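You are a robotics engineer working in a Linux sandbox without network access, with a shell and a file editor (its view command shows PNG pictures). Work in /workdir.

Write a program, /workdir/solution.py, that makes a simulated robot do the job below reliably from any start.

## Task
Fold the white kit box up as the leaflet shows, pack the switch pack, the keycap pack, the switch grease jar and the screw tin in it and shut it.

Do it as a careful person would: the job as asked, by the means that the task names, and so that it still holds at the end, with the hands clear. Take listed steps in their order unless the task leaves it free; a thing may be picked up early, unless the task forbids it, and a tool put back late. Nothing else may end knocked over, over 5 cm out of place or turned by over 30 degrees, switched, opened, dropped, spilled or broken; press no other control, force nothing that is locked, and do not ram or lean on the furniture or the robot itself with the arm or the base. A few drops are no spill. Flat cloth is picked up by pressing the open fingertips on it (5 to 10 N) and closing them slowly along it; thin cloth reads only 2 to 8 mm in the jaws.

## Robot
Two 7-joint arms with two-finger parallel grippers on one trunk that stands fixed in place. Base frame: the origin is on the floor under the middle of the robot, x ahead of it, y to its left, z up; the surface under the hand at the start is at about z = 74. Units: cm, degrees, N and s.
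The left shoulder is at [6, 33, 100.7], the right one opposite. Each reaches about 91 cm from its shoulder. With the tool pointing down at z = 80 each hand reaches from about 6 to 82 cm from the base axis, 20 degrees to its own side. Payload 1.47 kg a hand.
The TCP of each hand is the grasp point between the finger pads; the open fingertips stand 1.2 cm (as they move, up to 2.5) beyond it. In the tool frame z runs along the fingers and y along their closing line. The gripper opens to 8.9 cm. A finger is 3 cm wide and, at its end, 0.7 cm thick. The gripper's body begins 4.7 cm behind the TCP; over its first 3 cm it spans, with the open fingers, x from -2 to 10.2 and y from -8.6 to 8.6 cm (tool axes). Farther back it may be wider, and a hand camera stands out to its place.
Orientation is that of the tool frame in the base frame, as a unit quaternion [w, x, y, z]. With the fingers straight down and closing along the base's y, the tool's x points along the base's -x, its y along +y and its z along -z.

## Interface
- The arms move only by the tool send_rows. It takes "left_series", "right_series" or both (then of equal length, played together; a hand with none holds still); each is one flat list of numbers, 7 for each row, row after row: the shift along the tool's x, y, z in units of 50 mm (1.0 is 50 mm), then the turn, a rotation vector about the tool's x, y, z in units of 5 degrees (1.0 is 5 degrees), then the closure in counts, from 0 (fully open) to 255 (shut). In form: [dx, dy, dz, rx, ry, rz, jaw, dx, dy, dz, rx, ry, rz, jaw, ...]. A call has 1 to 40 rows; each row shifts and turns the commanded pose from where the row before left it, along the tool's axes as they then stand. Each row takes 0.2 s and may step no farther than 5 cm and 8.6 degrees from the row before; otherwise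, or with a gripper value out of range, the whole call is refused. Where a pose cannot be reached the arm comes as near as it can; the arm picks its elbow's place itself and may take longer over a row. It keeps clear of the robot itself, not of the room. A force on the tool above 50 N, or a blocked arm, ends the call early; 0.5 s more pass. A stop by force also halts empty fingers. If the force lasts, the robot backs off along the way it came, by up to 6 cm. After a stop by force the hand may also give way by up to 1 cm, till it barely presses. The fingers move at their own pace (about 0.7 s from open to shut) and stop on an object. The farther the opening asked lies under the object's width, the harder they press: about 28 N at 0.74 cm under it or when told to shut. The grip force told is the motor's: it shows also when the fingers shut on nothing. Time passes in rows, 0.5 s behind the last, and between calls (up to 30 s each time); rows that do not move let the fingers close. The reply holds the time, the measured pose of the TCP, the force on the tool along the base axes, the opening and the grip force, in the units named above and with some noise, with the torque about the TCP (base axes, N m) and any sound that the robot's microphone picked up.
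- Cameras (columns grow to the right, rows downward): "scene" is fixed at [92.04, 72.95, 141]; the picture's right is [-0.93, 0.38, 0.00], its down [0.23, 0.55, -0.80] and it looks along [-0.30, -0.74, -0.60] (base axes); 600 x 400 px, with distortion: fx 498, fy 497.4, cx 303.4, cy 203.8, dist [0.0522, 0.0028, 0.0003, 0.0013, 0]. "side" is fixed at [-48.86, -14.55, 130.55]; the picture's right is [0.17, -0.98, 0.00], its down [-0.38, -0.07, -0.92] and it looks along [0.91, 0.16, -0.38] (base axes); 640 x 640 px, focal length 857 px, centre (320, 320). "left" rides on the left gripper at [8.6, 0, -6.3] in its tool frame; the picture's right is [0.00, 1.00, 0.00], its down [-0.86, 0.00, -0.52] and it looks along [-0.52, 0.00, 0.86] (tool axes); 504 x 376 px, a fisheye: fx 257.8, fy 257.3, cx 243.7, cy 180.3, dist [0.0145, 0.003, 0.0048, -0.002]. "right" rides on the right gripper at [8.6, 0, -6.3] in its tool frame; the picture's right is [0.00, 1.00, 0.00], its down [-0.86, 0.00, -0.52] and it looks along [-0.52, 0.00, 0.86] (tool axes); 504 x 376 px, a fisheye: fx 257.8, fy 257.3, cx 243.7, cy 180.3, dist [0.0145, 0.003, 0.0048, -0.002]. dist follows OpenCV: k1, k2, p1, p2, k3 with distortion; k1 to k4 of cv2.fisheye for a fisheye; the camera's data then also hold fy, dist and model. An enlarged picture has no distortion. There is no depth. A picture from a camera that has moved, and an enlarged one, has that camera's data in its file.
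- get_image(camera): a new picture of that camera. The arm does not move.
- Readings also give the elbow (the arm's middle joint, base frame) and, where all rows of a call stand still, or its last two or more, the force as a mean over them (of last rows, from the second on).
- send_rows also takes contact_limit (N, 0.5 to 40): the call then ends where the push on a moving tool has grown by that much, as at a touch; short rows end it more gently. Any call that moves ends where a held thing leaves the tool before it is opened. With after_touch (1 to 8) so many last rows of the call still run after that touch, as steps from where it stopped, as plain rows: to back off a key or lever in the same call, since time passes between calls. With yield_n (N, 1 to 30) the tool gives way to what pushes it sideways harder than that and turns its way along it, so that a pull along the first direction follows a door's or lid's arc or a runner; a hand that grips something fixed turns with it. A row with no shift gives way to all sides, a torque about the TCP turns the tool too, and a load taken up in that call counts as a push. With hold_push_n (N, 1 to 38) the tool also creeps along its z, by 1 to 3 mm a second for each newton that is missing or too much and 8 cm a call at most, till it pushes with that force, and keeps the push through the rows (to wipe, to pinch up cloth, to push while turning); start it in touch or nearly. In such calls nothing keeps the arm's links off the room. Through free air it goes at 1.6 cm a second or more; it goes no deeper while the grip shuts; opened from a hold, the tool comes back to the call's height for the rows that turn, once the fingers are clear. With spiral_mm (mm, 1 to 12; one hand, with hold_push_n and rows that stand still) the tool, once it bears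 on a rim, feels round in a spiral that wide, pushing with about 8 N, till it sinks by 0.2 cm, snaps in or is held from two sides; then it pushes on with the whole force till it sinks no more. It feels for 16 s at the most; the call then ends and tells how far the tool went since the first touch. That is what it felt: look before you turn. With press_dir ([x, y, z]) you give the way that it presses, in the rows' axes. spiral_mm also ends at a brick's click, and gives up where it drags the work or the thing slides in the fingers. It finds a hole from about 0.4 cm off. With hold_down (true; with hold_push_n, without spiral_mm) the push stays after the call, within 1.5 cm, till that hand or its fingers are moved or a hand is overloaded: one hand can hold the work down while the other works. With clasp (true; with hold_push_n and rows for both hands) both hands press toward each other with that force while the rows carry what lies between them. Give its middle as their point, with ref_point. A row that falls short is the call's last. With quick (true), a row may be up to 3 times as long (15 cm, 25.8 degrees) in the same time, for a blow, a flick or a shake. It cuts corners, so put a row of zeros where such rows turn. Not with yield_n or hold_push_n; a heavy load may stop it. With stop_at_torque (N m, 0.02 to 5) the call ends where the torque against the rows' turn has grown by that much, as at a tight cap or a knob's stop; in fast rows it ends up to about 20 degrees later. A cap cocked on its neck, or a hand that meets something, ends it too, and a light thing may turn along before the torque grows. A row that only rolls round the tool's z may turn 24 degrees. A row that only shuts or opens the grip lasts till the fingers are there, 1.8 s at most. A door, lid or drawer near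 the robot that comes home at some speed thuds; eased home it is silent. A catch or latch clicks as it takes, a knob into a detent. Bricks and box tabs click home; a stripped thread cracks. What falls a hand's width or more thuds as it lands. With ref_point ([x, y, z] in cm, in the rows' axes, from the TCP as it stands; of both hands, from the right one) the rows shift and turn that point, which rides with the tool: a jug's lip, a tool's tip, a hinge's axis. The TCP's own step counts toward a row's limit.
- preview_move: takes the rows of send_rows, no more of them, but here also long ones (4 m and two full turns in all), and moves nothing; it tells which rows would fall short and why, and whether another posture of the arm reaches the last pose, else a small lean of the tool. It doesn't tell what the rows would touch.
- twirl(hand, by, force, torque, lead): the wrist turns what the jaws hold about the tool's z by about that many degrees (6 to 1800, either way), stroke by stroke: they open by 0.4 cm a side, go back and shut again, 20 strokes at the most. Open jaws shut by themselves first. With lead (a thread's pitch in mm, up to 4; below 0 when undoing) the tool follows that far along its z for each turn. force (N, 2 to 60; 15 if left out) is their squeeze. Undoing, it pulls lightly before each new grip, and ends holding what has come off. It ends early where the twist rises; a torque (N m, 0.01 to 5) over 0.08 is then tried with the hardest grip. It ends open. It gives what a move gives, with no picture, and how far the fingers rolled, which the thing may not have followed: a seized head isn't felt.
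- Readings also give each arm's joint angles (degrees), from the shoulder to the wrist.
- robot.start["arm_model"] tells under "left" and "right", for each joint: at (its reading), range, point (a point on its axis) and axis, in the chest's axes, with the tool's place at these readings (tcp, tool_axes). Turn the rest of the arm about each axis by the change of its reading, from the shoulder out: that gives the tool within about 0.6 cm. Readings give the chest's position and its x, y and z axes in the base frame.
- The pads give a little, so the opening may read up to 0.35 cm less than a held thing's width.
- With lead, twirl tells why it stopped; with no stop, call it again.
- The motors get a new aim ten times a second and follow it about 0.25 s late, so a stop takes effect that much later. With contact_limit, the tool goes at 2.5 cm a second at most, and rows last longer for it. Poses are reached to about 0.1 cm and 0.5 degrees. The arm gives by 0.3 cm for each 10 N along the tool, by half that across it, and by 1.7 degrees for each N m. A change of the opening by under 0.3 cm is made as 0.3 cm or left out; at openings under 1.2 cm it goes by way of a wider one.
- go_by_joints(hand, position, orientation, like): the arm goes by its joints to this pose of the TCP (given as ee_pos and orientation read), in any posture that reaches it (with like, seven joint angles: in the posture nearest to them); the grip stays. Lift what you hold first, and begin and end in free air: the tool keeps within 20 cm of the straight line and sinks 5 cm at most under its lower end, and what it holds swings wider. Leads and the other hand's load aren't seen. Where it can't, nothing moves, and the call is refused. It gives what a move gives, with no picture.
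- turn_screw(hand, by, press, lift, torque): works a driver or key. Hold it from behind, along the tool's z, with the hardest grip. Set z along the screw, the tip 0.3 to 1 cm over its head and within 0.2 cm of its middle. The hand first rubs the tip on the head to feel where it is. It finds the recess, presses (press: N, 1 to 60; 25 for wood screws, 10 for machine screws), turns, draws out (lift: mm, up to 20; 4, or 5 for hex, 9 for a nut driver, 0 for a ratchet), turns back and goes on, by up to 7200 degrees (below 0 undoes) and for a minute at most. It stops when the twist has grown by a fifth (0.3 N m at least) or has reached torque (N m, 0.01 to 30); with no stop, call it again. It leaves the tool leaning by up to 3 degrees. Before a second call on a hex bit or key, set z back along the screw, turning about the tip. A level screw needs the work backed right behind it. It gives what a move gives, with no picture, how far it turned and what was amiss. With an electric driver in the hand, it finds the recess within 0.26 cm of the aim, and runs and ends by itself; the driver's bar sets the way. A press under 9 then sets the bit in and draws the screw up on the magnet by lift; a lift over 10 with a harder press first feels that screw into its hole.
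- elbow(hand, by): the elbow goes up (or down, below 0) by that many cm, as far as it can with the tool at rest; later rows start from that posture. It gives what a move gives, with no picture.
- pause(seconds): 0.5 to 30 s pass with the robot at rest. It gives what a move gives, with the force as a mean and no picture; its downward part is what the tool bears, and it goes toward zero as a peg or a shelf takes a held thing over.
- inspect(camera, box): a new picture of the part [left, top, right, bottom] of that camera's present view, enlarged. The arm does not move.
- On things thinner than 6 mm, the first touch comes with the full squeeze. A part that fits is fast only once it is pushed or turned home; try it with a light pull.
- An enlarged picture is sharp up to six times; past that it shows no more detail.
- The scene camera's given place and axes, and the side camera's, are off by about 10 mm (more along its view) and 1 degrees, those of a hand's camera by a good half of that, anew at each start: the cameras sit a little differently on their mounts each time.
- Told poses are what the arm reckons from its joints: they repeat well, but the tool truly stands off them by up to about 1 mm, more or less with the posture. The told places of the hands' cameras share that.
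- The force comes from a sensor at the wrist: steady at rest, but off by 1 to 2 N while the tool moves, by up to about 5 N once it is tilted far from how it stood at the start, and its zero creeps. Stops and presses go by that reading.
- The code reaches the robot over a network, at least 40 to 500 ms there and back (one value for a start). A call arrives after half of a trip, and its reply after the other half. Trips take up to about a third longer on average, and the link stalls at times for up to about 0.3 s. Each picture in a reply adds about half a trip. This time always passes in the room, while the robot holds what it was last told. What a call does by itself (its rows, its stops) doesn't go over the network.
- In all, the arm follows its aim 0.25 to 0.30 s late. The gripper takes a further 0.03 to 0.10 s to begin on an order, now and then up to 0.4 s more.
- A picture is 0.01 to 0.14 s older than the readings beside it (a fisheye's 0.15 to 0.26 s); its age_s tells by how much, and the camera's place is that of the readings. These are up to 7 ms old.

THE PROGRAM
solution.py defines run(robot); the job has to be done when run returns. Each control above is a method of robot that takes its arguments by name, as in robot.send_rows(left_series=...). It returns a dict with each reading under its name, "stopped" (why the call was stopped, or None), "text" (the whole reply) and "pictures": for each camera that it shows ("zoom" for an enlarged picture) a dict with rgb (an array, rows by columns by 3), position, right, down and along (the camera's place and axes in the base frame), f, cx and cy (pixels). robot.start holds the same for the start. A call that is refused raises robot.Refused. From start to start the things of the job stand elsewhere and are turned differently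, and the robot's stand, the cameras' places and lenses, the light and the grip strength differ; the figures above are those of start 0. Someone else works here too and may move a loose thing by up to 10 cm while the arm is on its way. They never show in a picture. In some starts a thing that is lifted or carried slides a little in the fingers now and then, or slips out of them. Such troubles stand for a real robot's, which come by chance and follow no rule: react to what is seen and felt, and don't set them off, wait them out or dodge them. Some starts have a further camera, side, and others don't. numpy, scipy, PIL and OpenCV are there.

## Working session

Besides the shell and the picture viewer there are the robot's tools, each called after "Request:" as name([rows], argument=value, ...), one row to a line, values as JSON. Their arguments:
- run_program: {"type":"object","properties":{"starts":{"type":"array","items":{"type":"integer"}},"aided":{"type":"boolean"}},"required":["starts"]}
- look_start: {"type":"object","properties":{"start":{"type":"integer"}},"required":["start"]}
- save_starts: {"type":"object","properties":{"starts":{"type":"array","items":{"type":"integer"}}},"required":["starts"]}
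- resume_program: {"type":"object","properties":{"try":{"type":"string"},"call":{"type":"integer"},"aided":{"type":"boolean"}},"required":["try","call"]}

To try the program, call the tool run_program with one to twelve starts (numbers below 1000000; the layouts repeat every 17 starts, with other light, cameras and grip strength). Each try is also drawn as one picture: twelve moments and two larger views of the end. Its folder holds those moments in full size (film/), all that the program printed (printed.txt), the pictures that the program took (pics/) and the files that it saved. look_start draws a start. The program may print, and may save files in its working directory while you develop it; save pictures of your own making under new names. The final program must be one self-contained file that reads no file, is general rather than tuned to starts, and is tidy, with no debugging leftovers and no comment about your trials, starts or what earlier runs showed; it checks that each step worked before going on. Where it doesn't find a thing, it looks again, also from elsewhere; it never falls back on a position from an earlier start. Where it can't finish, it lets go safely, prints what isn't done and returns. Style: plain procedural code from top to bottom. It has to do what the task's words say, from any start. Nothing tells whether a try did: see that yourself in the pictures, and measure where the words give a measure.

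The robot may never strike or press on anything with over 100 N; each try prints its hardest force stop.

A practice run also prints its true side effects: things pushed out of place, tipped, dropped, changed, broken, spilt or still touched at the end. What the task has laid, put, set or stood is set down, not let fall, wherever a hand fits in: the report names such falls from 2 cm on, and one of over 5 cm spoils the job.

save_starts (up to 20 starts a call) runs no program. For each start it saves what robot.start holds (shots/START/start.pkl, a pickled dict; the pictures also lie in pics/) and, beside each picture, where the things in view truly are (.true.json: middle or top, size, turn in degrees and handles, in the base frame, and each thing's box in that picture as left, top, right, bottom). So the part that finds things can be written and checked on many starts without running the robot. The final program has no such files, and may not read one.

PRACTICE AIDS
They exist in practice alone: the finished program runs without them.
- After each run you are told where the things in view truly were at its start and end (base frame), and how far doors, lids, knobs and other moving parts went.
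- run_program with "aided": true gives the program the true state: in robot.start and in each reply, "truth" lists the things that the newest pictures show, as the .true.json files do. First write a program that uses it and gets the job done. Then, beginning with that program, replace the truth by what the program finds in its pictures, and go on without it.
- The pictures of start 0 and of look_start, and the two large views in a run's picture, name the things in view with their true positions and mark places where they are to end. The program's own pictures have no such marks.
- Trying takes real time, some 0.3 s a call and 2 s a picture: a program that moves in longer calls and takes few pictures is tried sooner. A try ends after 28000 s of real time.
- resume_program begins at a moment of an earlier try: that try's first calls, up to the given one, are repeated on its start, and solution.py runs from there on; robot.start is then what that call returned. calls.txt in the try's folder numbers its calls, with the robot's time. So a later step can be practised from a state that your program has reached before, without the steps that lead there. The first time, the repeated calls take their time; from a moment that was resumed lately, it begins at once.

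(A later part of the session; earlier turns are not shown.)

View /workdir/dev/m.png

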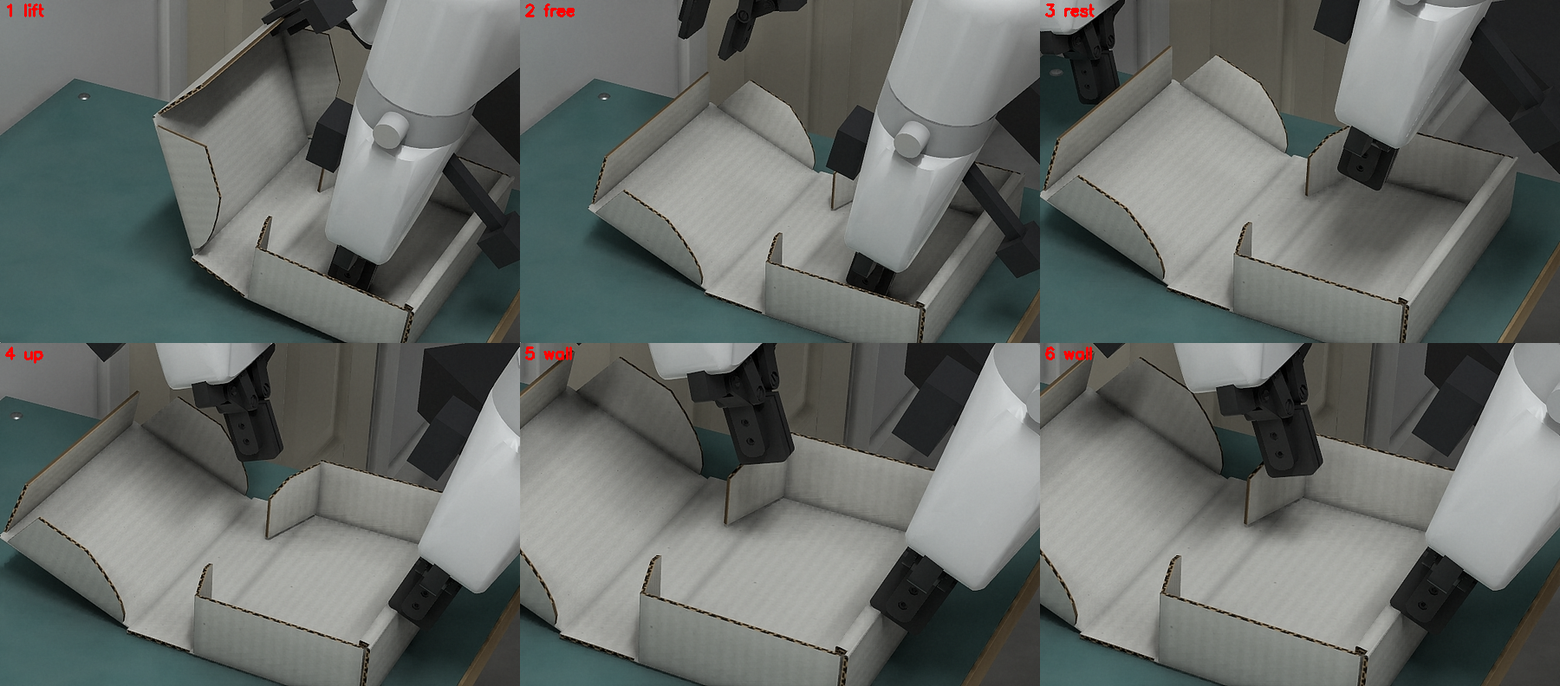

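```bash
cd /workdir; cat dev/lib.py
```

```text
import numpy as np, json, cv2, time
from PIL import Image
from scipy.spatial.transform import Rotation as Rot
np.set_printoptions(precision=2,suppress=True,linewidth=200)
_log=open('log.txt','w')
import builtins
def print(*a): builtins.print(*a,file=_log); _log.flush()
class S: pass
G=S()
MODEL={'left': {'at': [50.99, -15.2, -24.07, 120.41, -6.44, 73.65, -150.36], 'range': [[-175.0, 175.0], [-116.0, 118.0], [-175.0, 175.0], [-3.0, 181.0], [-175.0, 175.0], [-95.0, 178.0], [-175.0, 175.0]], 'point': [[6.0, 33.0, 0.0], [6.0, 33.0, 0.0], [1.17, 38.97, 28.28], [5.74, 36.72, 29.53], [36.66, 20.23, 27.26], [36.66, 20.23, 27.26], [43.27, 16.49, 17.56]], 'axis': [[0.0, 0.0, -1.0], [0.7771, 0.6294, 0.0], [0.165, -0.2037, -0.965], [0.4619, 0.8805, -0.1069], [-0.8351, 0.4723, 0.282], [0.4925, 0.8703, 0.0007], [0.0001, -0.0009, 1.0]], 'slides': [False, False, False, False, False, False, False], 'tcp': [43.27, 16.51, 2.58], 'tool_axes': [[-1.0, -0.0024, 0.0001], [-0.0024, 1.0, 0.0009], [-0.0001, 0.0009, -1.0]]}, 'right': {'at': [66.04, -22.32, -38.94, 127.28, -14.62, 71.03, -145.87], 'range': [[-175.0, 175.0], [-116.0, 118.0], [-175.0, 175.0], [-3.0, 181.0], [-175.0, 175.0], [-95.0, 178.0], [-175.0, 175.0]], 'point': [[6.0, -33.0, 0.0], [6.0, -33.0, 0.0], [1.48, -43.17, 27.1], [6.03, -41.06, 28.66], [35.96, -23.14, 24.6], [35.96, -23.14, 24.6], [42.25, -18.88, 14.9]], 'axis': [[0.0, 0.0, 1.0], [-0.9138, 0.4061, 0.0], [-0.1542, -0.3471, 0.9251], [-0.4747, 0.8472, 0.2387], [0.7829, 0.5303, -0.3253], [-0.5609, 0.8279, 0.0], [-0.0002, -0.0002, -1.0]], 'slides': [False, False, False, False, False, False, False], 'tcp': [42.25, -18.89, -0.08], 'tool_axes': [[-1.0, 0.0003, 0.0002], [0.0003, 1.0, -0.0002], [-0.0002, -0.0002, -1.0]]}}
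def unit(v):
    v=np.array(v,float); return v/np.linalg.norm(v)
def meas(h):
    q=G.r[h+'_orientation']; return np.array(G.r[h+'_ee_pos'],float), Rot.from_quat([q[1],q[2],q[3],q[0]]).as_matrix()
def init(robot,jaw=None):
    G.robot=robot; G.r=robot.start; G.cmd={h:meas(h) for h in ('left','right')}; G.n=0
    G.jaw={h:(0 if G.r[h+'_grip_width']>8.7 else 255) for h in ('left','right')}
    if jaw: G.jaw.update(jaw)
    G.T={}; tr(G.r); G.model=robot.start.get('arm_model') or MODEL
def tr(r):
    for t in r.get('truth',[]) or []: G.T[t['name'].replace('white kit box ','')]=t
def setbox(c=None,yaw=None):
    b=G.T.get('white kit box')
    G.c=np.array([*(c if c is not None else b['centre'])[:2],74.0]); a=np.radians(yaw if yaw is not None else b['yaw'])
    G.B=np.array([[np.cos(a),-np.sin(a),0],[np.sin(a),np.cos(a),0],[0,0,1]])
def angles(r=None,short=False):
    r=r or G.r
    return ' '.join(f"{''.join(w[0] for w in t['name'][14:].split())}={t['now']:.0f}" for t in r.get('truth',[]) if 'now' in t and (not short or abs(t['now'])>.5))
def ori(z,x):
    z=unit(z); x=np.array(x,float); x=unit(x-z*(x@z)); return np.stack([x,np.cross(z,x),z],1)
def bp(p,z,x,off=(0,0,2.43)):
    "box-frame pose: tool point off at p, fingers along z, camera toward x"
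    R=G.B@ori(z,x); return G.c+G.B@np.array(p,float)-R@np.array(off,float),R
def tip(h,off=(0,0,2.43)):
    p,R=meas(h); return G.B.T@(p+R@np.array(off,float)-G.c)
def force(h): return G.B.T@np.array(G.r[h+'_ft_force'])
def rows_for(h,poses,step,dstep):
    p,R=G.cmd[h]; out=[]; jaw=G.jaw[h]
    for w in poses:
        p2,R2=w[0],w[1]; j=w[2] if len(w)>2 else jaw
        rv=Rot.from_matrix(R.T@R2).as_rotvec()
        n=max(1,int(np.ceil(np.linalg.norm(p2-p)/step-1e-6)),int(np.ceil(np.degrees(np.linalg.norm(rv))/dstep-1e-6)))
        for k in range(1,n+1): out.append((p+(p2-p)*k/n,R@Rot.from_rotvec(rv*k/n).as_matrix(),j))
        p,R,jaw=p2,R2,j
    return out
def go(left=None,right=None,step=4.0,dstep=8.0,carry=False,**kw):
    P={h:rows_for(h,v if isinstance(v,list) else [v],step,dstep) for h,v in (('left',left),('right',right)) if v is not None}
    n=max(len(v) for v in P.values())
    for v in P.values(): v+= [v[-1]]*(n-len(v))
    a=0
    while a<n:
        args={}; P0={}
        for h,v in P.items():
            p,R=G.cmd[h]; s=[]; P0[h]=[(p,R,0)]+v[a:a+40]
            for p2,R2,j in v[a:a+40]:
                s+=[*(R.T@(p2-p)/5),*(np.degrees(Rot.from_matrix(R.T@R2).as_rotvec())/5),j]; p,R=p2,R2; G.jaw[h]=j
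            G.cmd[h]=(p,R); args[h+'_series']=[float(x) for x in s]
        G.r=G.robot.send_rows(**args,**kw); tr(G.r); why=G.r['stopped'] or ''
        extra=[l for l in G.r['text'].split('\n') if not l.startswith(('time_s','left_','right_','chest','left joints','right joints','stops so far'))]
        extra=[e for e in extra if 'as much as was asked' not in e and 'hardest press of' not in e]
        if extra: print('   >>',[e[:130] for e in extra])
        if why or 'hold_push_n' in kw or 'yield_n' in kw:
            for h in P:
                G.cmd[h]=meas(h)
                if 'on the row' in why:
                    m=G.cmd[h][0]; best=None
                    for (p1,R1,_),(p2,R2,_) in zip(P0[h],P0[h][1:]):
                        d=p2-p1; t=np.clip((m-p1)@d/(d@d+1e-9),0,1); e=np.linalg.norm(p1+t*d-m)
                        if best is None or e<best[0]: best=(e,p1+t*d,R1@Rot.from_rotvec(t*Rot.from_matrix(R1.T@R2).as_rotvec()).as_matrix())
                    G.cmd[h]=best[1:]
        if 'left the tool' in why and not carry:
            a+=int(why.split('row ')[1].split()[0])-1
            h=list(P)[0]; rest=rows_for(h,[P[h][a]],step,dstep); P[h][a:a+1]=rest; n=len(P[h]); continue
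        if why: break
        a+=40
    return G.r
def jaw(h,j,n=1):
    return go(**{h:[(*G.cmd[h],j)]*n})
def joints(h,pose,like=None):
    q=Rot.from_matrix(pose[1]).as_quat(); kw={} if like is None else dict(like=list(like))
    G.r=G.robot.go_by_joints(hand=h,position=[float(x) for x in pose[0]],orientation=[float(x) for x in (q[3],q[0],q[1],q[2])],**kw); G.cmd[h]=pose
def snap(cam,name=None,at=None,size=None):
    if at is None: r=G.robot.get_image(camera=cam); p=r['pictures'][cam]
    else:
        c=G.cams[cam]; d=G.c+G.B@np.array(at,float)-np.array(c['position']); z=d@np.array(c['along'])
        x=c['cx']+c['f']*(d@np.array(c['right']))/z; y=c['cy']+c['f']*(d@np.array(c['down']))/z; s=c['f']*size/2/z
        H,W=c['shape']; r=G.robot.inspect(camera=cam,box=[int(max(0,x-s)),int(max(0,y-s*H/W)),int(min(W,x+s)),int(min(H,y+s*H/W))]); p=r['pictures']['zoom']
    tr(r); G.n+=1
    im=p['rgb'].copy(); cv2.putText(im,f'{G.n} {name or ""}',(5,18),0,.6,(255,0,0),2)
    Image.fromarray(im).save(f's{G.n:02d}.png'); print('snap',G.n,name,angles(r)); return p
def st(h,tag=''):
    p,R=meas(h); print(tag,h,'tip',tip(h),'F',force(h),'w',G.r[h+'_grip_width'],angles(None,True))
CAMS={0: {'scene': {'position': [92.04, 72.95, 141.0], 'right': [-0.9259, 0.3778, 0.0], 'down': [0.2262, 0.5545, -0.8009], 'along': [-0.3025, -0.7415, -0.5988], 'f': 498.0, 'cx': 303.4, 'cy': 203.8, 'shape': [400, 600]}, 'side': {'position': [-48.86, -14.55, 130.55], 'right': [0.1734, -0.9849, 0.0], 'down': [-0.3773, -0.0664, -0.9237], 'along': [0.9097, 0.1602, -0.3831], 'f': 856.7, 'cx': 320.0, 'cy': 320.0, 'shape': [640, 640]}}, 1: {'scene': {'position': [73.55, 65.93, 157.61], 'right': [-0.9989, 0.0474, 0.0], 'down': [0.0338, 0.7122, -0.7011], 'along': [-0.0332, -0.7003, -0.713], 'f': 539.4, 'cx': 303.4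, 'cy': 203.8, 'shape': [400, 600]}, 'side': {'position': [-19.93, -7.65, 106.82], 'right': [0.0342, -0.9994, 0.0], 'down': [-0.2458, -0.0084, -0.9693], 'along': [0.9687, 0.0332, -0.246], 'f': 704.9, 'cx': 320.0, 'cy': 320.0, 'shape': [640, 640]}}, 7: {'scene': {'position': [80.98, 75.87, 140.42], 'right': [-0.9669, 0.2553, 0.0], 'down': [0.1445, 0.5472, -0.8244], 'along': [-0.2105, -0.7971, -0.566], 'f': 539.4, 'cx': 303.4, 'cy': 203.8, 'shape': [400, 600]}, 'side': {'position': [108.36, 153.15, 141.48], 'right': [-0.9521, 0.3059, 0.0], 'down': [0.0957, 0.2979, -0.9498], 'along': [-0.2906, -0.9043, -0.3129], 'f': 879.2, 'cx': 320.0, 'cy': 320.0, 'shape': [640, 640]}}, 10: {'scene': {'position': [86.95, 111.95, 150.37], 'right': [-0.9858, 0.1679, 0.0], 'down': [0.0816, 0.4794, -0.8738], 'along': [-0.1467, -0.8614, -0.4863], 'f': 539.4, 'cx': 303.4, 'cy': 203.8, 'shape': [400, 600]}, 'side': {'position': [-13.68, 13.27, 126.57], 'right': [-0.0563, -0.9984, 0.0], 'down': [-0.4863, 0.0274, -0.8734], 'along': [0.872, -0.0492, -0.487], 'f': 641.2, 'cx': 320.0, 'cy': 320.0, 'shape': [640, 640]}}, 13: {'scene': {'position': [11.05, -39.19, 160.68], 'right': [0.7989, -0.6015, 0.0], 'down': [-0.505, -0.6707, -0.5433], 'along': [0.3268, 0.434, -0.8395], 'f': 485.3, 'cx': 303.4, 'cy': 203.8, 'shape': [400, 600]}, 'side': {'position': [11.7, 75.97, 125.17], 'right': [-0.8834, -0.4685, 0.0], 'down': [-0.2089, 0.394, -0.8951], 'along': [0.4194, -0.7907, -0.446], 'f': 758.8, 'cx': 320.0, 'cy': 320.0, 'shape': [640, 640]}}}
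G.cams=CAMS[7]
def rotm(a,t):
    K=np.array([[0,-a[2],a[1]],[a[2],0,-a[0]],[-a[1],a[0],0]]); return np.eye(3)+np.sin(t)*K+(1-np.cos(t))*K@K
def fk(h,q):
    m=G.model[h]; R=np.eye(3); t=np.zeros(3); P=[];A=[]
    for i in range(7):
        a=unit(m['axis'][i]); p=np.array(m['point'][i]); P.append(R@p+t); A.append(R@a)
        Ri=rotm(a,np.radians(q[i]-m['at'][i])); t=t+R@(p-Ri@p); R=R@Ri
    o=np.array([0,0,100.7])
    return R@np.array(m['tcp'])+t+o, R@np.array(m['tool_axes']).T, np.array(P)+o, np.array(A)
def ik(h,pose,q,n=60):
    q=np.array(q,float)
    for k in range(n):
        p,R,P,A=fk(h,q); e=np.r_[pose[0]-p,20*Rot.from_matrix(pose[1]@R.T).as_rotvec()]
        if np.linalg.norm(e)<.02: break
        J=np.vstack([np.cross(A,p-P).T,20*A.T]); dq=np.degrees(J.T@np.linalg.solve(J@J.T+4*np.eye(6),e))
        q+=dq*min(1,12/np.abs(dq).max())
    return q,np.linalg.norm(e)
def path(h,pose):
    "poses to pose, rolling the way that keeps the last joint in range"
    p,R=G.cmd[h]; q=np.array(G.r[h+'_joint angles'],float)
    sw=Rot.align_vectors([pose[1][:,2]],[R[:,2]])[0].as_rotvec(); R1=Rot.from_rotvec(sw).as_matrix()@R
    roll=Rot.from_matrix(R1.T@pose[1]).as_rotvec()[2]
    best=None
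    for r in (roll,roll-np.sign(roll)*2*np.pi):
        n=int(max(2,abs(r)/.13,np.linalg.norm(pose[0]-p)/4,np.linalg.norm(sw)/.1)*1.15)+1
        W=[(p+(pose[0]-p)*k/n,Rot.from_rotvec(sw*k/n).as_matrix()@R@rotm((0,0,1),r*k/n)) for k in range(1,n+1)]
        qq=q
        for w in W[::3]+[W[-1]]: qq,e=ik(h,w,qq,8)
        if best is None or abs(qq[6])<best[0]: best=(abs(qq[6]),W)
        if abs(qq[6])<160: break
    return best[1]
def travel(left=None,right=None):
    r=go(**{h:path(h,v) for h,v in (('left',left),('right',right)) if v is not None},step=4.9,dstep=8.5)
    return r
def sync(h):
    go(**{h:[G.cmd[h]]*2}); want=G.cmd[h]; G.cmd[h]=meas(h); go(**{h:[want]*2})
def press(h,d=.3,**kw):
    p,R=G.cmd[h]; go(**{h:(p-[0,0,6],R)},step=.4,contact_limit=2.5); go(**{h:(G.cmd[h][0]-[0,0,d],R)})
def shift(h,d,**kw):
    return go(**{h:(G.cmd[h][0]+G.B@np.array(d,float),G.cmd[h][1])},**kw)
def tipz(w): return 1.2+np.sqrt(5.5**2-(3.5465-(8.89-w)/2)**2)-4.2039
def sd(a): return np.sin(np.radians(a))
def cd(a): return np.cos(np.radians(a))
def bx():
    b=G.T['white kit box']; return G.B.T@(np.array(b['centre'])-G.c), b['yaw']
def give(h):
    p,R,P,A=fk(h,G.r[h+'_joint angles']); J=np.cross(A,p-P).T
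    return J@J.T/80000+.0175*np.eye(3)
def hold(h,n):
    d=-unit(give(h)@UP); R=G.cmd[h][1]
    go(**{h:[G.cmd[h]]*5},hold_push_n=float(n*-d[2]),hold_down=True,press_dir=[float(x) for x in R.T@d])
UP=np.array([0,0,1.])
def counts(w): return int(np.clip(round((8.89-w)/8.89*255),0,255))
def truebox():
    "box frame from the truth"
    G.r=G.robot.get_image(camera='side'); tr(G.r); r=G.r
    T={t['name'].replace('white kit box ',''):t for t in r['truth']}
    ax=[np.array(t['pivot'][:2]) for n,t in T.items() if n in('right side','left side')]
    b=T['white kit box']; yaw=b['yaw']
    if len(ax)==2:
        d=np.array(T['right side']['pivot'])-np.array(T['left side']['pivot']); yaw=np.degrees(np.arctan2(d[1],d[0]))
    setbox(b['centre'],yaw); G.r=G.robot.pause(seconds=.5); print('box',b['centre'],round(yaw,1),angles(r,True))
def lean(d,deg):
    d=unit([*d,0][:3]); return -d*sd(deg)-UP*cd(deg)
def rebase(h):
    G.cmd[h]=meas(h)
def up(h,d=2):
    rebase(h); shift(h,(0,0,d),step=1); rebase(h)
def settle(h):
    want=G.cmd[h]; rebase(h); e=np.linalg.norm(want[0]-G.cmd[h][0])
    if e>.3: print('   settle',h,round(e,2))
    if e>.03: go(**{h:[want]})
def hover(h,pose,z=12):
    p,R=G.cmd[h]; zt=74+z
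    if p[2]<zt: go(**{h:(np.array([p[0],p[1],zt]),R)})
    travel(**{h:(np.array([*pose[0][:2],max(zt,pose[0][2])]),pose[1])}); go(**{h:[pose,pose]},step=3); settle(h)
def holdat(h,at,d,deg,cam,w=0,n=25):
    if G.jaw[h]!=counts(w): jaw(h,counts(w))
    hover(h,bp((*at,2.2),lean(d,deg),cam,(0,0,tipz(w)))); press(h,.1); hold(h,n); st(h,'hold')
def prise(h,H,e,L,cam,push=14,top=62,w=5,tl=5):
    H=np.array([*H,0.]); e=np.array([*e,0.]); z=lean(e,tl); off=(0,w/2*np.sign(ori(z,cam)[:,1]@e),tipz(w))
    def P(r,k): return bp(H+e*r+UP*k,z,cam,off)
    def s(tag): print('  ',tag,'pad',tip(h,off),'F',force(h),angles(None,True))
    if G.jaw[h]!=counts(w): jaw(h,counts(w))
    hover(h,P(L+.8,1)); go(**{h:P(L+.8,-.25)},step=.3,contact_limit=2); h0=tip(h,off)[2]+.02
    go(**{h:[P(L+.8,h0),P(L-push/16,h0),P(L-push/16,h0)]},step=.3); s('in')
    Le=(tip(h,off)-H)@e
    k=L-push/16-Le
    for a0,a1 in ((0,20),(20,top)):
        go(**{h:[P((Le+k)*cd(b),h0+(Le+k/3)*sd(b)+min(.1,b/60)) for b in np.arange(a0+3,a1+1,3)]},step=.4); s(a1)
    go(**{h:P(L+1.2,L*sd(top)+.8)},step=1.5); s('off')
def overfold(h,H,e,r,cam,a0,a1,tl=25,back=70):
    H=np.array([*H,0.]); e=np.array([*e,0.]); z=lean(e,tl); off=(0,0,2.43-.55)
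    def Q(a,r=r): return bp(H+UP*.15+r*(e*cd(a)+UP*sd(a))+(.75-.15)*(e*sd(a)-UP*cd(a)),z,cam,off)
    p0=bp(H+e*(r+3.2)+UP*.95,z,cam,off)
    go(**{h:[(*bp(H+e*(r+3.2)+UP*5,z,cam,off),255),p0]},step=1.5)
    go(**{h:[Q(a,r+max(0,50-a)/25) for a in np.arange(a0,a1,5)]+[Q(a1)]*2},step=.6); st(h,'over')
    go(**{h:[Q(a) for a in np.arange(a1,back,-8)]+[bp(H+e*(r+.5)+UP*7,z,cam,off)]},step=1.5); st(h,'back')
def ear(h,s,f,a1=135,r=4.0,tl=8,zt=.8):
    z=lean((s,0),tl); cam=(s,0,0); H=np.array([s*10.15,f*5.83,0])
    def Q(a,extra=0):
        d=np.array([-s*sd(a),f*cd(a),0]); n=np.array([s*cd(a),f*sd(a),0])
        c=np.array([s*1.2*np.clip((90-a)/25,-1,1),f*1.0,0])
        return bp(H+r*d+n*(.15+extra)+c+UP*zt,z,cam)
    hover(h,Q(0,2.2),10)
    for a0,a2 in ((0,45),(45,90),(90,a1)):
        go(**{h:[Q(a) for a in np.arange(a0,a2,7)]+[Q(a2)]*2},step=.8); st(h,f'ear{a2}')
    go(**{h:[Q(a) for a in np.arange(a1,60,-10)]},step=1.5); shift(h,(0,0,8),step=2); st(h,'off')
def mark(name):
    G.robot.pause(seconds=.5); print('MARK',name,G.r['time_s'],dict(c=G.c[:2].round(2).tolist(),yaw=round(float(np.degrees(np.arctan2(G.B[1,0],G.B[0,0]))),2),jaw=G.jaw))
def crease(h,H,e,L,cam,top,push=9,Fn=3.3,roll=(0,0,0),back=75,first=52):
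    H=np.array([*H,0.]); e=np.array([*e,0.]); z=unit(-UP-np.array(roll)); R=ori(z,cam)
    off=(-1.5*np.sign(R[:,0]@e),0,2.43)
    def P(r,k,F=np.zeros(3)):
        p,R=bp(H+e*r+UP*k,z,cam,off); return p-C@G.B@F,R
    def s(tag): print('  ',tag,'pad',tip(h,off),'F',force(h),angles(None,True))
    D=lambda a:e*cd(a)+UP*sd(a); N=lambda a:e*sd(a)-UP*cd(a)
    if G.jaw[h]!=255: jaw(h,255)
    C=np.zeros((3,3)); hover(h,P(L+.45,.9)); C=give(h)
    go(**{h:P(L+.45,-.7)},step=.25,contact_limit=3); h0=tip(h,off)[2]; rebase(h)
    go(**{h:[P(L+.45,h0-.03,3*UP)]*2}); h0=tip(h,off)[2]; s('press')
    go(**{h:[P(L-.05,h0,3*e+3*UP)]+[P(L-.1,h0,push*e+3*UP)]*2},step=.2); s('in')
    H=H+e*((tip(h,off)-H)@e-L+.1)
    go(**{h:[P((L-.1)*cd(a)+.1*sd(a),h0+(L-.1)*sd(a)+.1*(1-cd(a)),push*D(a)+Fn*min(1,a/15)*N(a)) for a in np.arange(0,first+1,4)]},step=.5); s(first)
    if force(h)@D(first)<3: print('FAILED'); go(**{h:P(L+1,L+2)}); return False
    go(**{h:[P(L*cd(first)+1,L*sd(first)-.3),P(L+.6,L*sd(22)),P(L+.6,.4)]},step=1); s('down')
    drop=L*sd(22)-.4; r=L*sd(62)-drop
    def over(a):
        q=min(L-.9,r+(a-90)/40); return P(q*cd(a)+.15*sd(a),.15+q*sd(a)-.15*cd(a),N(a)*Fn*L/q)
    go(**{h:[P(L*cd(a)+.15*sd(a),L*sd(a)-drop,e*Fn*1.6) for a in range(22,63,5)]+[over(a) for a in np.arange(90,top,5)]+[over(top)]*2},step=.6); s(top)
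    go(**{h:[over(a) for a in np.arange(top,90,-10)]+[P(L*cd(back)+1,r),P(L*cd(back)+1,L+2)]},step=1.5); s('off')
    return True
def carrybox(goal,yaw,ang=72):
    h='right'; z=lean((1,0),90-ang); cam=(0,-1,0)
    P=lambda r: bp((10.15+r*cd(ang),0,.15+r*sd(ang)),z,cam)
    jaw(h,counts(4)); hover(h,P(7),8); go(right=P(2.4),step=1.5); jaw(h,255); st(h,'grip')
    setbox(goal,yaw); go(right=[P(2.4)]*2,step=.8,dstep=2,carry=True); st(h,'moved')
    jaw(h,counts(4)); go(right=P(10),step=2)
def goalpose(corner,yaw,lat=16.5,dep=10):
    U=np.array([cd(yaw),sd(yaw)]); V=np.array([-U[1],U[0]]); return np.array(corner)-lat*U+dep*V,yaw
def park(h,s):
    up(h); go(**{h:bp((14*s,0,18),lean((s,0),10),(s,0,0))})
def qs(): print('q',G.r['left_joint angles'],G.r['right_joint angles'])
def frontwall(u=-2.0,A1=80,w0=4.6,snaps=(150,180,181,215,270),stop=0):
    h='left'; e=np.array([0,-1.,0]); cam=(-1,0,0); O=np.array([u,-6.16,.15]); C=give(h)
    sy=np.sign(ori(-UP,cam)[:,1]@-e)
    def P(p,lam,y,zb=0,w=0,F=np.zeros(3)):
        q,R=bp(p,lean(e,lam),cam,(0,sy*(w/2+y),tipz(w)-zb)); return q-C@G.B@F,R,counts(w)
    D=lambda a:e*cd(a)+UP*sd(a); N=lambda a:e*sd(a)-UP*cd(a)
    def s(tag):
        print('  ',tag,'tip',tip(h),'F',force(h),'w',G.r[h+'_grip_width'],angles(None,True))
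        if tag in snaps: snap('scene',str(tag),(0,-3,4),26)
    def chain(A,a,r):
        c=np.interp(a-A,[0,20,65,180],[0,10,13,90]); return O+4.78*D(A)+.69*D(a-c)+r*D(a)+.15*N(a)
    hover(h,P(O+e*11.2+UP*-.3,40,.65,.8)[:2],8); C=give(h)
    go(left=[P(O+10.05*D(a)+.15*N(a),40,.65,.8,F=2*D(a)+2.5*N(a)*min(1,a/10)) for a in range(0,51,5)],step=1); s(50)
    lam=lambda a: np.interp(a,[60,100,140,170,200],[40,16,-8,-8,0])
    def Q(a):
        F=np.interp(a,[60,100,130],[2.5,1.5,0])*N(a)+UP*np.interp(a,[60,100,120,180],[1,5,8,6.5])
        return P(chain(min(A1,a-19),a,np.interp(a,[60,80],[3.8,3.6])),lam(a),np.interp(a,[100,180],[.6,.3]),np.interp(a,[100,180],[.2,0]),F=F)
    for a0,a1 in ((65,100),(105,125),(130,150),(155,180)):
        go(left=[Q(a) for a in range(a0,a1+1,5)],step=1); s(a1)
    if stop==180: return
    go(left=[P(chain(A1,180,3.6-.3*w/w0),lam(180),.3,0,w,F=UP*6.5) for w in np.linspace(.9,w0,9)]+[P(chain(A1,180,3.3),lam(180),.3,0,w0,F=UP*6.5)]*2,step=1); s(181)
    def T(a):
        A=np.interp(a,[195,225],[A1,90]); p=chain(A,a,3.6); out=(O+4.78*D(A))[1]-.15-np.interp(a,[190,205],[.4,0])
        w=p[1]-out-np.interp(a,[180,200],[.3,0]); w=min(w,w0)
        return P(p,lam(a),np.interp(a,[180,200],[.3,0]),0,w,F=UP*np.interp(a,[180,230,260],[6.5,4,0]))
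    for a0,a1 in ((185,200),(205,215),(220,240),(245,260)):
        go(left=[T(a) for a in range(a0,a1+1,5)],step=1); s(a1)
    p=P(np.array([u,-5.82,1.4]),0,0,0,0); go(left=[p]*4); s(270)
    jaw(h,counts(3)); s('open'); shift(h,(0,0,9),step=1.5); s('off')
def allang():
    G.robot.pause(seconds=.5); T={}
    for c in ('side','scene','left'):
        r=G.robot.get_image(camera=c)
        for t in r['truth']:
            if 'now' in t: T[''.join(w[0] for w in t['name'][14:].split())]=t['now']
    print('    all',T)
def walltop(u=-5,n=30):
    h='left'; hover(h,bp((u,-5.8,6.5),lean((0,-1),22),(0,-1,0),(-1.2,0,2.43)),14); press(h,.1); hold(h,n); st(h,'hold'); qs()
def lidlift(u=3,top=62):
    h='right'; cam=(-1,0,0); V=np.array([0,1.,0])
    def P(f):
        r=16.1-.15*min(1,f/15); t=f*.85
        z=lean((0,-1),t); return bp(np.array([u,6.15+r*cd(f),.15+r*sd(f)])-z*2.4,z,cam)
    jaw(h,counts(3)); hover(h,bp((u,22.4,6.5),-UP,cam),10); go(right=P(0),step=1.5); jaw(h,255); st(h,'pinch')
    for a0,a1 in ((0,20),(20,40),(40,top)):
        go(right=[P(f) for f in np.arange(a0,a1+1,4)],step=1.2,carry=True); st(h,a1); print('    L',force('left'))
    snap('scene','lift',(0,8,6),40); qs()
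    go(right=[P(f) for f in np.arange(top,23,-4)],step=1.5,carry=True); st(h,'down'); jaw(h,counts(3))
    p,R=G.cmd[h]; go(right=(p-R[:,2]*5,R)); st(h,'free')
def lidpush(pts,u=3):
    h='right'; cam=(0,1,0); off=(-1.5,0,2.43)
    def P(v,z,l): return bp((u,v,z),lean((0,1),l),cam,off)
    def s(tag): print('  ',tag,'pad',tip(h,off),'F',force(h),'L',force('left'),angles(None,True))
    for v,z,l in pts:
        go(right=[P(v,z,l)]*2,step=1,dstep=4); s((v,z))
        if G.r['stopped']: break
```

```bash
cd /workdir; ls runs | tail -8; d=$(ls -d runs/037*); ls $d $d/pics | head -60; cat $d/log.txt | head -120; sed -n '/^def run/,$p' solution.py
```

```text
030_start7
031_start7
032_start7
033_start7
034_start7
035_start7
036_start7
037_start7
runs/037_start7:
calls.txt
film
film.png
log.txt
pics
printed.txt
s01.png
s02.png
s03.png
s04.png
s05.png
s06.png
solution.py

runs/037_start7/pics:
279_zoom.json
279_zoom.png
283_zoom.json
283_zoom.png
292_zoom.json
292_zoom.png
294_side.json
294_side.png
295_scene.json
295_scene.png
296_left.json
296_left.png
309_zoom.json
309_zoom.png
311_side.json
311_side.png
312_scene.json
312_scene.png
313_left.json
313_left.png
316_zoom.json
316_zoom.png
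318_side.json
318_side.png
319_scene.json
319_scene.png
320_left.json
320_left.png
322_zoom.json
322_zoom.png
324_side.json
324_side.png
325_scene.json
325_scene.png
326_left.json
326_left.png
hold left tip [-4.01  0.5   0.67] F [ 0.38  3.4  22.8 ] w 0.0 ls=89 iw=99 fw=90 wt=80 lbe=73 lf=87 rbe=72 rlw=81 rs=89
q [99.6, 43.8, -56.4, 118.3, 74.4, 40.8, 130.3] [-9.0, 2.5, 12.3, 128.6, -0.7, 48.6, -40.7]
pinch right tip [ 5.98 22.2   2.48] F [ 0.09 -1.2   0.1 ] w 0.28 ls=89 lf=89 iw=99 rlw=81 fw=90 wt=80 lbe=73 rbe=72
20 right tip [ 5.99 20.47  7.81] F [-2.05 -0.1  -1.4 ] w 0.28 ls=89 lf=84 iw=99 fw=90 wt=80 lbe=73 rlw=81 l=11 bw=12 rbe=72
    L [ 0.32  2.76 23.2 ]
40 right tip [ 5.98 16.87 12.04] F [-2.86 -3.36 -6.7 ] w 0.32 ls=88 lf=73 iw=99 lbe=74 fw=90 wt=80 rlw=81 bw=14 l=34 rbe=73
    L [ 0.39  2.41 23.9 ]
   >> ['right hand out of reach, approached as far as the arm can: row 7 (row 7: the arm would meet the other arm; short by 0.6 cm and 2.0', 'the left wrist leant on something, up to 22 N']
68 right tip [ 6.03 12.02 15.79] F [-1.82 -1.3  -8.8 ] w 0.36 ls=88 lf=67 lbe=75 iw=99 fw=90 wt=80 rlw=81 bw=16 l=50 rbe=74
    L [ 4.98  3.24 30.1 ]
snap 1 lift ls=88 lf=67 lfe=90 lbe=75 iw=99 fw=90 wt=80 rlw=81 bw=16 l=50
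q [99.9, 43.1, -57.2, 118.2, 72.6, 41.7, 131.8] [9.7, -13.3, 30.6, 149.5, -58.9, 55.5, 37.1]
   >> ['the right wrist leant on something, up to 27 N']
down right tip [ 5.89 20.64  7.6 ] F [-2.71 -3.78 -1.4 ] w 0.32 ls=89 lfe=90 lf=79 iw=99 fw=90 wt=80 lbe=74 rlw=81 l=19 bw=6
free right tip [ 5.99 19.52 12.32] F [-0.71 -0.01  0.1 ] w 3.0 ls=89 lfe=90 iw=99 fw=90 wt=80 lbe=74 bw=2 lf=78 rlw=81 rbe=72
snap 2 free ls=89 lfe=90 iw=99 fw=90 wt=80 lbe=74 bw=2 lf=78 rlw=81 rbe=72
q [99.3, 43.5, -56.0, 118.4, 74.3, 40.4, 130.4] [2.1, -5.8, 8.6, 140.6, -19.7, 37.9, -19.0]
   settle right 1.99
q [99.3, 43.5, -56.0, 118.4, 74.2, 40.4, 130.4] [0.0, 21.8, -0.1, 114.0, 10.9, 53.4, 38.1]
behind right tip [ 3.05 24.06  5.13] F [-0.36  0.35  0.1 ] w 0.0 lf=78 ls=89 lfe=90 iw=99 fw=90 wt=80 lbe=74 bw=2 l=20 rlw=81
MARK wall 446.1 {'c': [40.0, -10.55], 'yaw': -135.7, 'jaw': {'left': 255, 'right': 255}}
snap 3 rest lf=78 wt=80 l=20 lfe=90 ls=89 iw=99 fw=90 rlw=81 lbe=74 bw=2
    all {'lf': 78.5, 'wt': 80.4, 'l': 20.0, 'lfe': 89.9, 'ls': 88.6, 'iw': 98.6, 'fw': 89.5, 'rlw': 81.1, 'lbe': 73.7, 'bw': 1.6}
hold left tip [-5.05 -6.96  4.74] F [-0.99  0.13 19.3 ] w 0.0 lf=78 lfe=90 wt=80 fw=90 iw=98 l=20 ls=89 rlw=81 lbe=74 llw=84
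q [120.9, 26.1, -66.0, 140.3, 75.4, 17.8, 125.4] [0.0, 21.8, -0.1, 114.0, 10.9, 53.4, 38.1]
   (19, 6) pad [ 3.05 19.16  6.  ] F [-0.59  1.97  0.9 ] L [-0.92  0.06 18.8 ] lf=128 lfe=90 wt=80 fw=90 iw=98 l=24 rlw=81 ls=89 llw=84
   (15, 8) pad [ 2.99 15.04  7.97] F [ 0.07  0.35 -0.4 ] L [-0.56 -0.29 18.8 ] lfe=90 wt=80 lf=87 fw=90 iw=98 l=22 rlw=81 ls=89 rbe=72
   (11, 9) pad [ 3.05 11.04  8.95] F [-0.22  0.49 -0.2 ] L [-1.06 -0.37 18.7 ] lfe=90 wt=81 fw=90 iw=98 lf=87 l=22 rlw=81 ls=89 rbe=72
   (8, 9) pad [2.99 8.05 9.03] F [-0.36  0.35 -0.1 ] L [-0.77 -0.36 19.  ] lfe=90 wt=81 fw=90 iw=98 rbe=72 ls=89 l=22 rlw=81 lf=87
   (6, 9) pad [3.05 6.03 8.98] F [-0.43  0.28  0.1 ] L [-1.27  0.13 19.5 ] lfe=90 wt=81 fw=90 iw=98 rbe=72 ls=89 l=22 rlw=81 lbe=74
snap 4 up lfe=90 wt=81 fw=90 iw=98 rbe=72 ls=89 bw=-0 l=22 rlw=81 lbe=74
    all {'lfe': 89.7, 'wt': 80.6, 'fw': 89.5, 'iw': 98.5, 'rbe': 72.4, 'ls': 88.7, 'bw': -0.2, 'l': 21.8, 'rlw': 81.1, 'lbe': 73.7}
   (4, 8.6) pad [3.03 4.05 8.66] F [ 0.28  0.29 -0.1 ] L [-0.78 -0.08 19.5 ] lfe=90 wt=81 fw=90 iw=98 rbe=72 ls=89 rs=89 l=22 lbe=74
   (2.8, 7.7) pad [3.08 2.83 7.77] F [-0.07  0.07  0.1 ] L [-1.06  0.2  19.6 ] lfe=90 wt=81 fw=90 iw=98 rbe=72 ls=89 rs=89 lbe=74 l=22
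snap 5 wall lfe=90 wt=81 fw=90 iw=98 rbe=72 bw=-0 ls=89 rs=89 lbe=74 l=22
    all {'lfe': 89.7, 'wt': 80.6, 'fw': 89.5, 'iw': 98.5, 'rbe': 72.4, 'bw': -0.1, 'ls': 88.7, 'rs': 88.7, 'lbe': 73.6, 'l': 21.8}
   (2.2, 7.0) pad [3.08 2.22 7.06] F [-0.    0.28 -0.3 ] L [-0.85  0.27 19.1 ] lfe=90 wt=81 fw=90 iw=98 rbe=72 ls=89 rs=89 lbe=74 l=22
snap 6 wall lfe=90 wt=81 fw=90 iw=98 rbe=72 bw=-0 ls=89 rs=89 lbe=74 l=22
    all {'lfe': 89.7, 'wt': 80.6, 'fw': 89.5, 'iw': 98.5, 'rbe': 72.4, 'bw': -0.1, 'ls': 88.7, 'rs': 88.7, 'lbe': 73.6, 'l': 21.8}
q [120.9, 26.0, -66.0, 140.4, 75.6, 17.6, 125.3] [8.4, 4.8, 9.4, 136.2, 22.3, 50.8, 47.3]
def run(robot):
    init(robot,dict(left=255,right=255)); setbox((40.0,-10.55),-135.7)
    up('right',8); hover('right',bp((6,22,12),-UP,(-1,0,0)))
    holdat('left',(-4,0.5),(-.5,-1),16,(0,-1,0),n=25); qs()
    lidlift(u=6,top=68); snap('scene','free',(0,8,6),40); qs()
    jaw('right',255); hover('right',bp((3,22.5,5.5),lean((0,1),12),(0,1,0),(-1.5,0,2.43)),17); qs(); st('right','behind')
    up('left',10); mark('wall'); snap('scene','rest',(0,4,6),36); allang()
    walltop(n=20)
    lidpush([(19,6,15),(15,8,20),(11,9,20),(8,9,20),(6,9,20)]); snap('scene','up',(0,4,6),36); allang()
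    lidpush([(4,8.6,20),(2.8,7.7,20)]); snap('scene','wall',(0,0,6),30); allang()
    lidpush([(2.2,7.0,20)]); snap('scene','wall',(0,0,6),30); allang(); qs()
```

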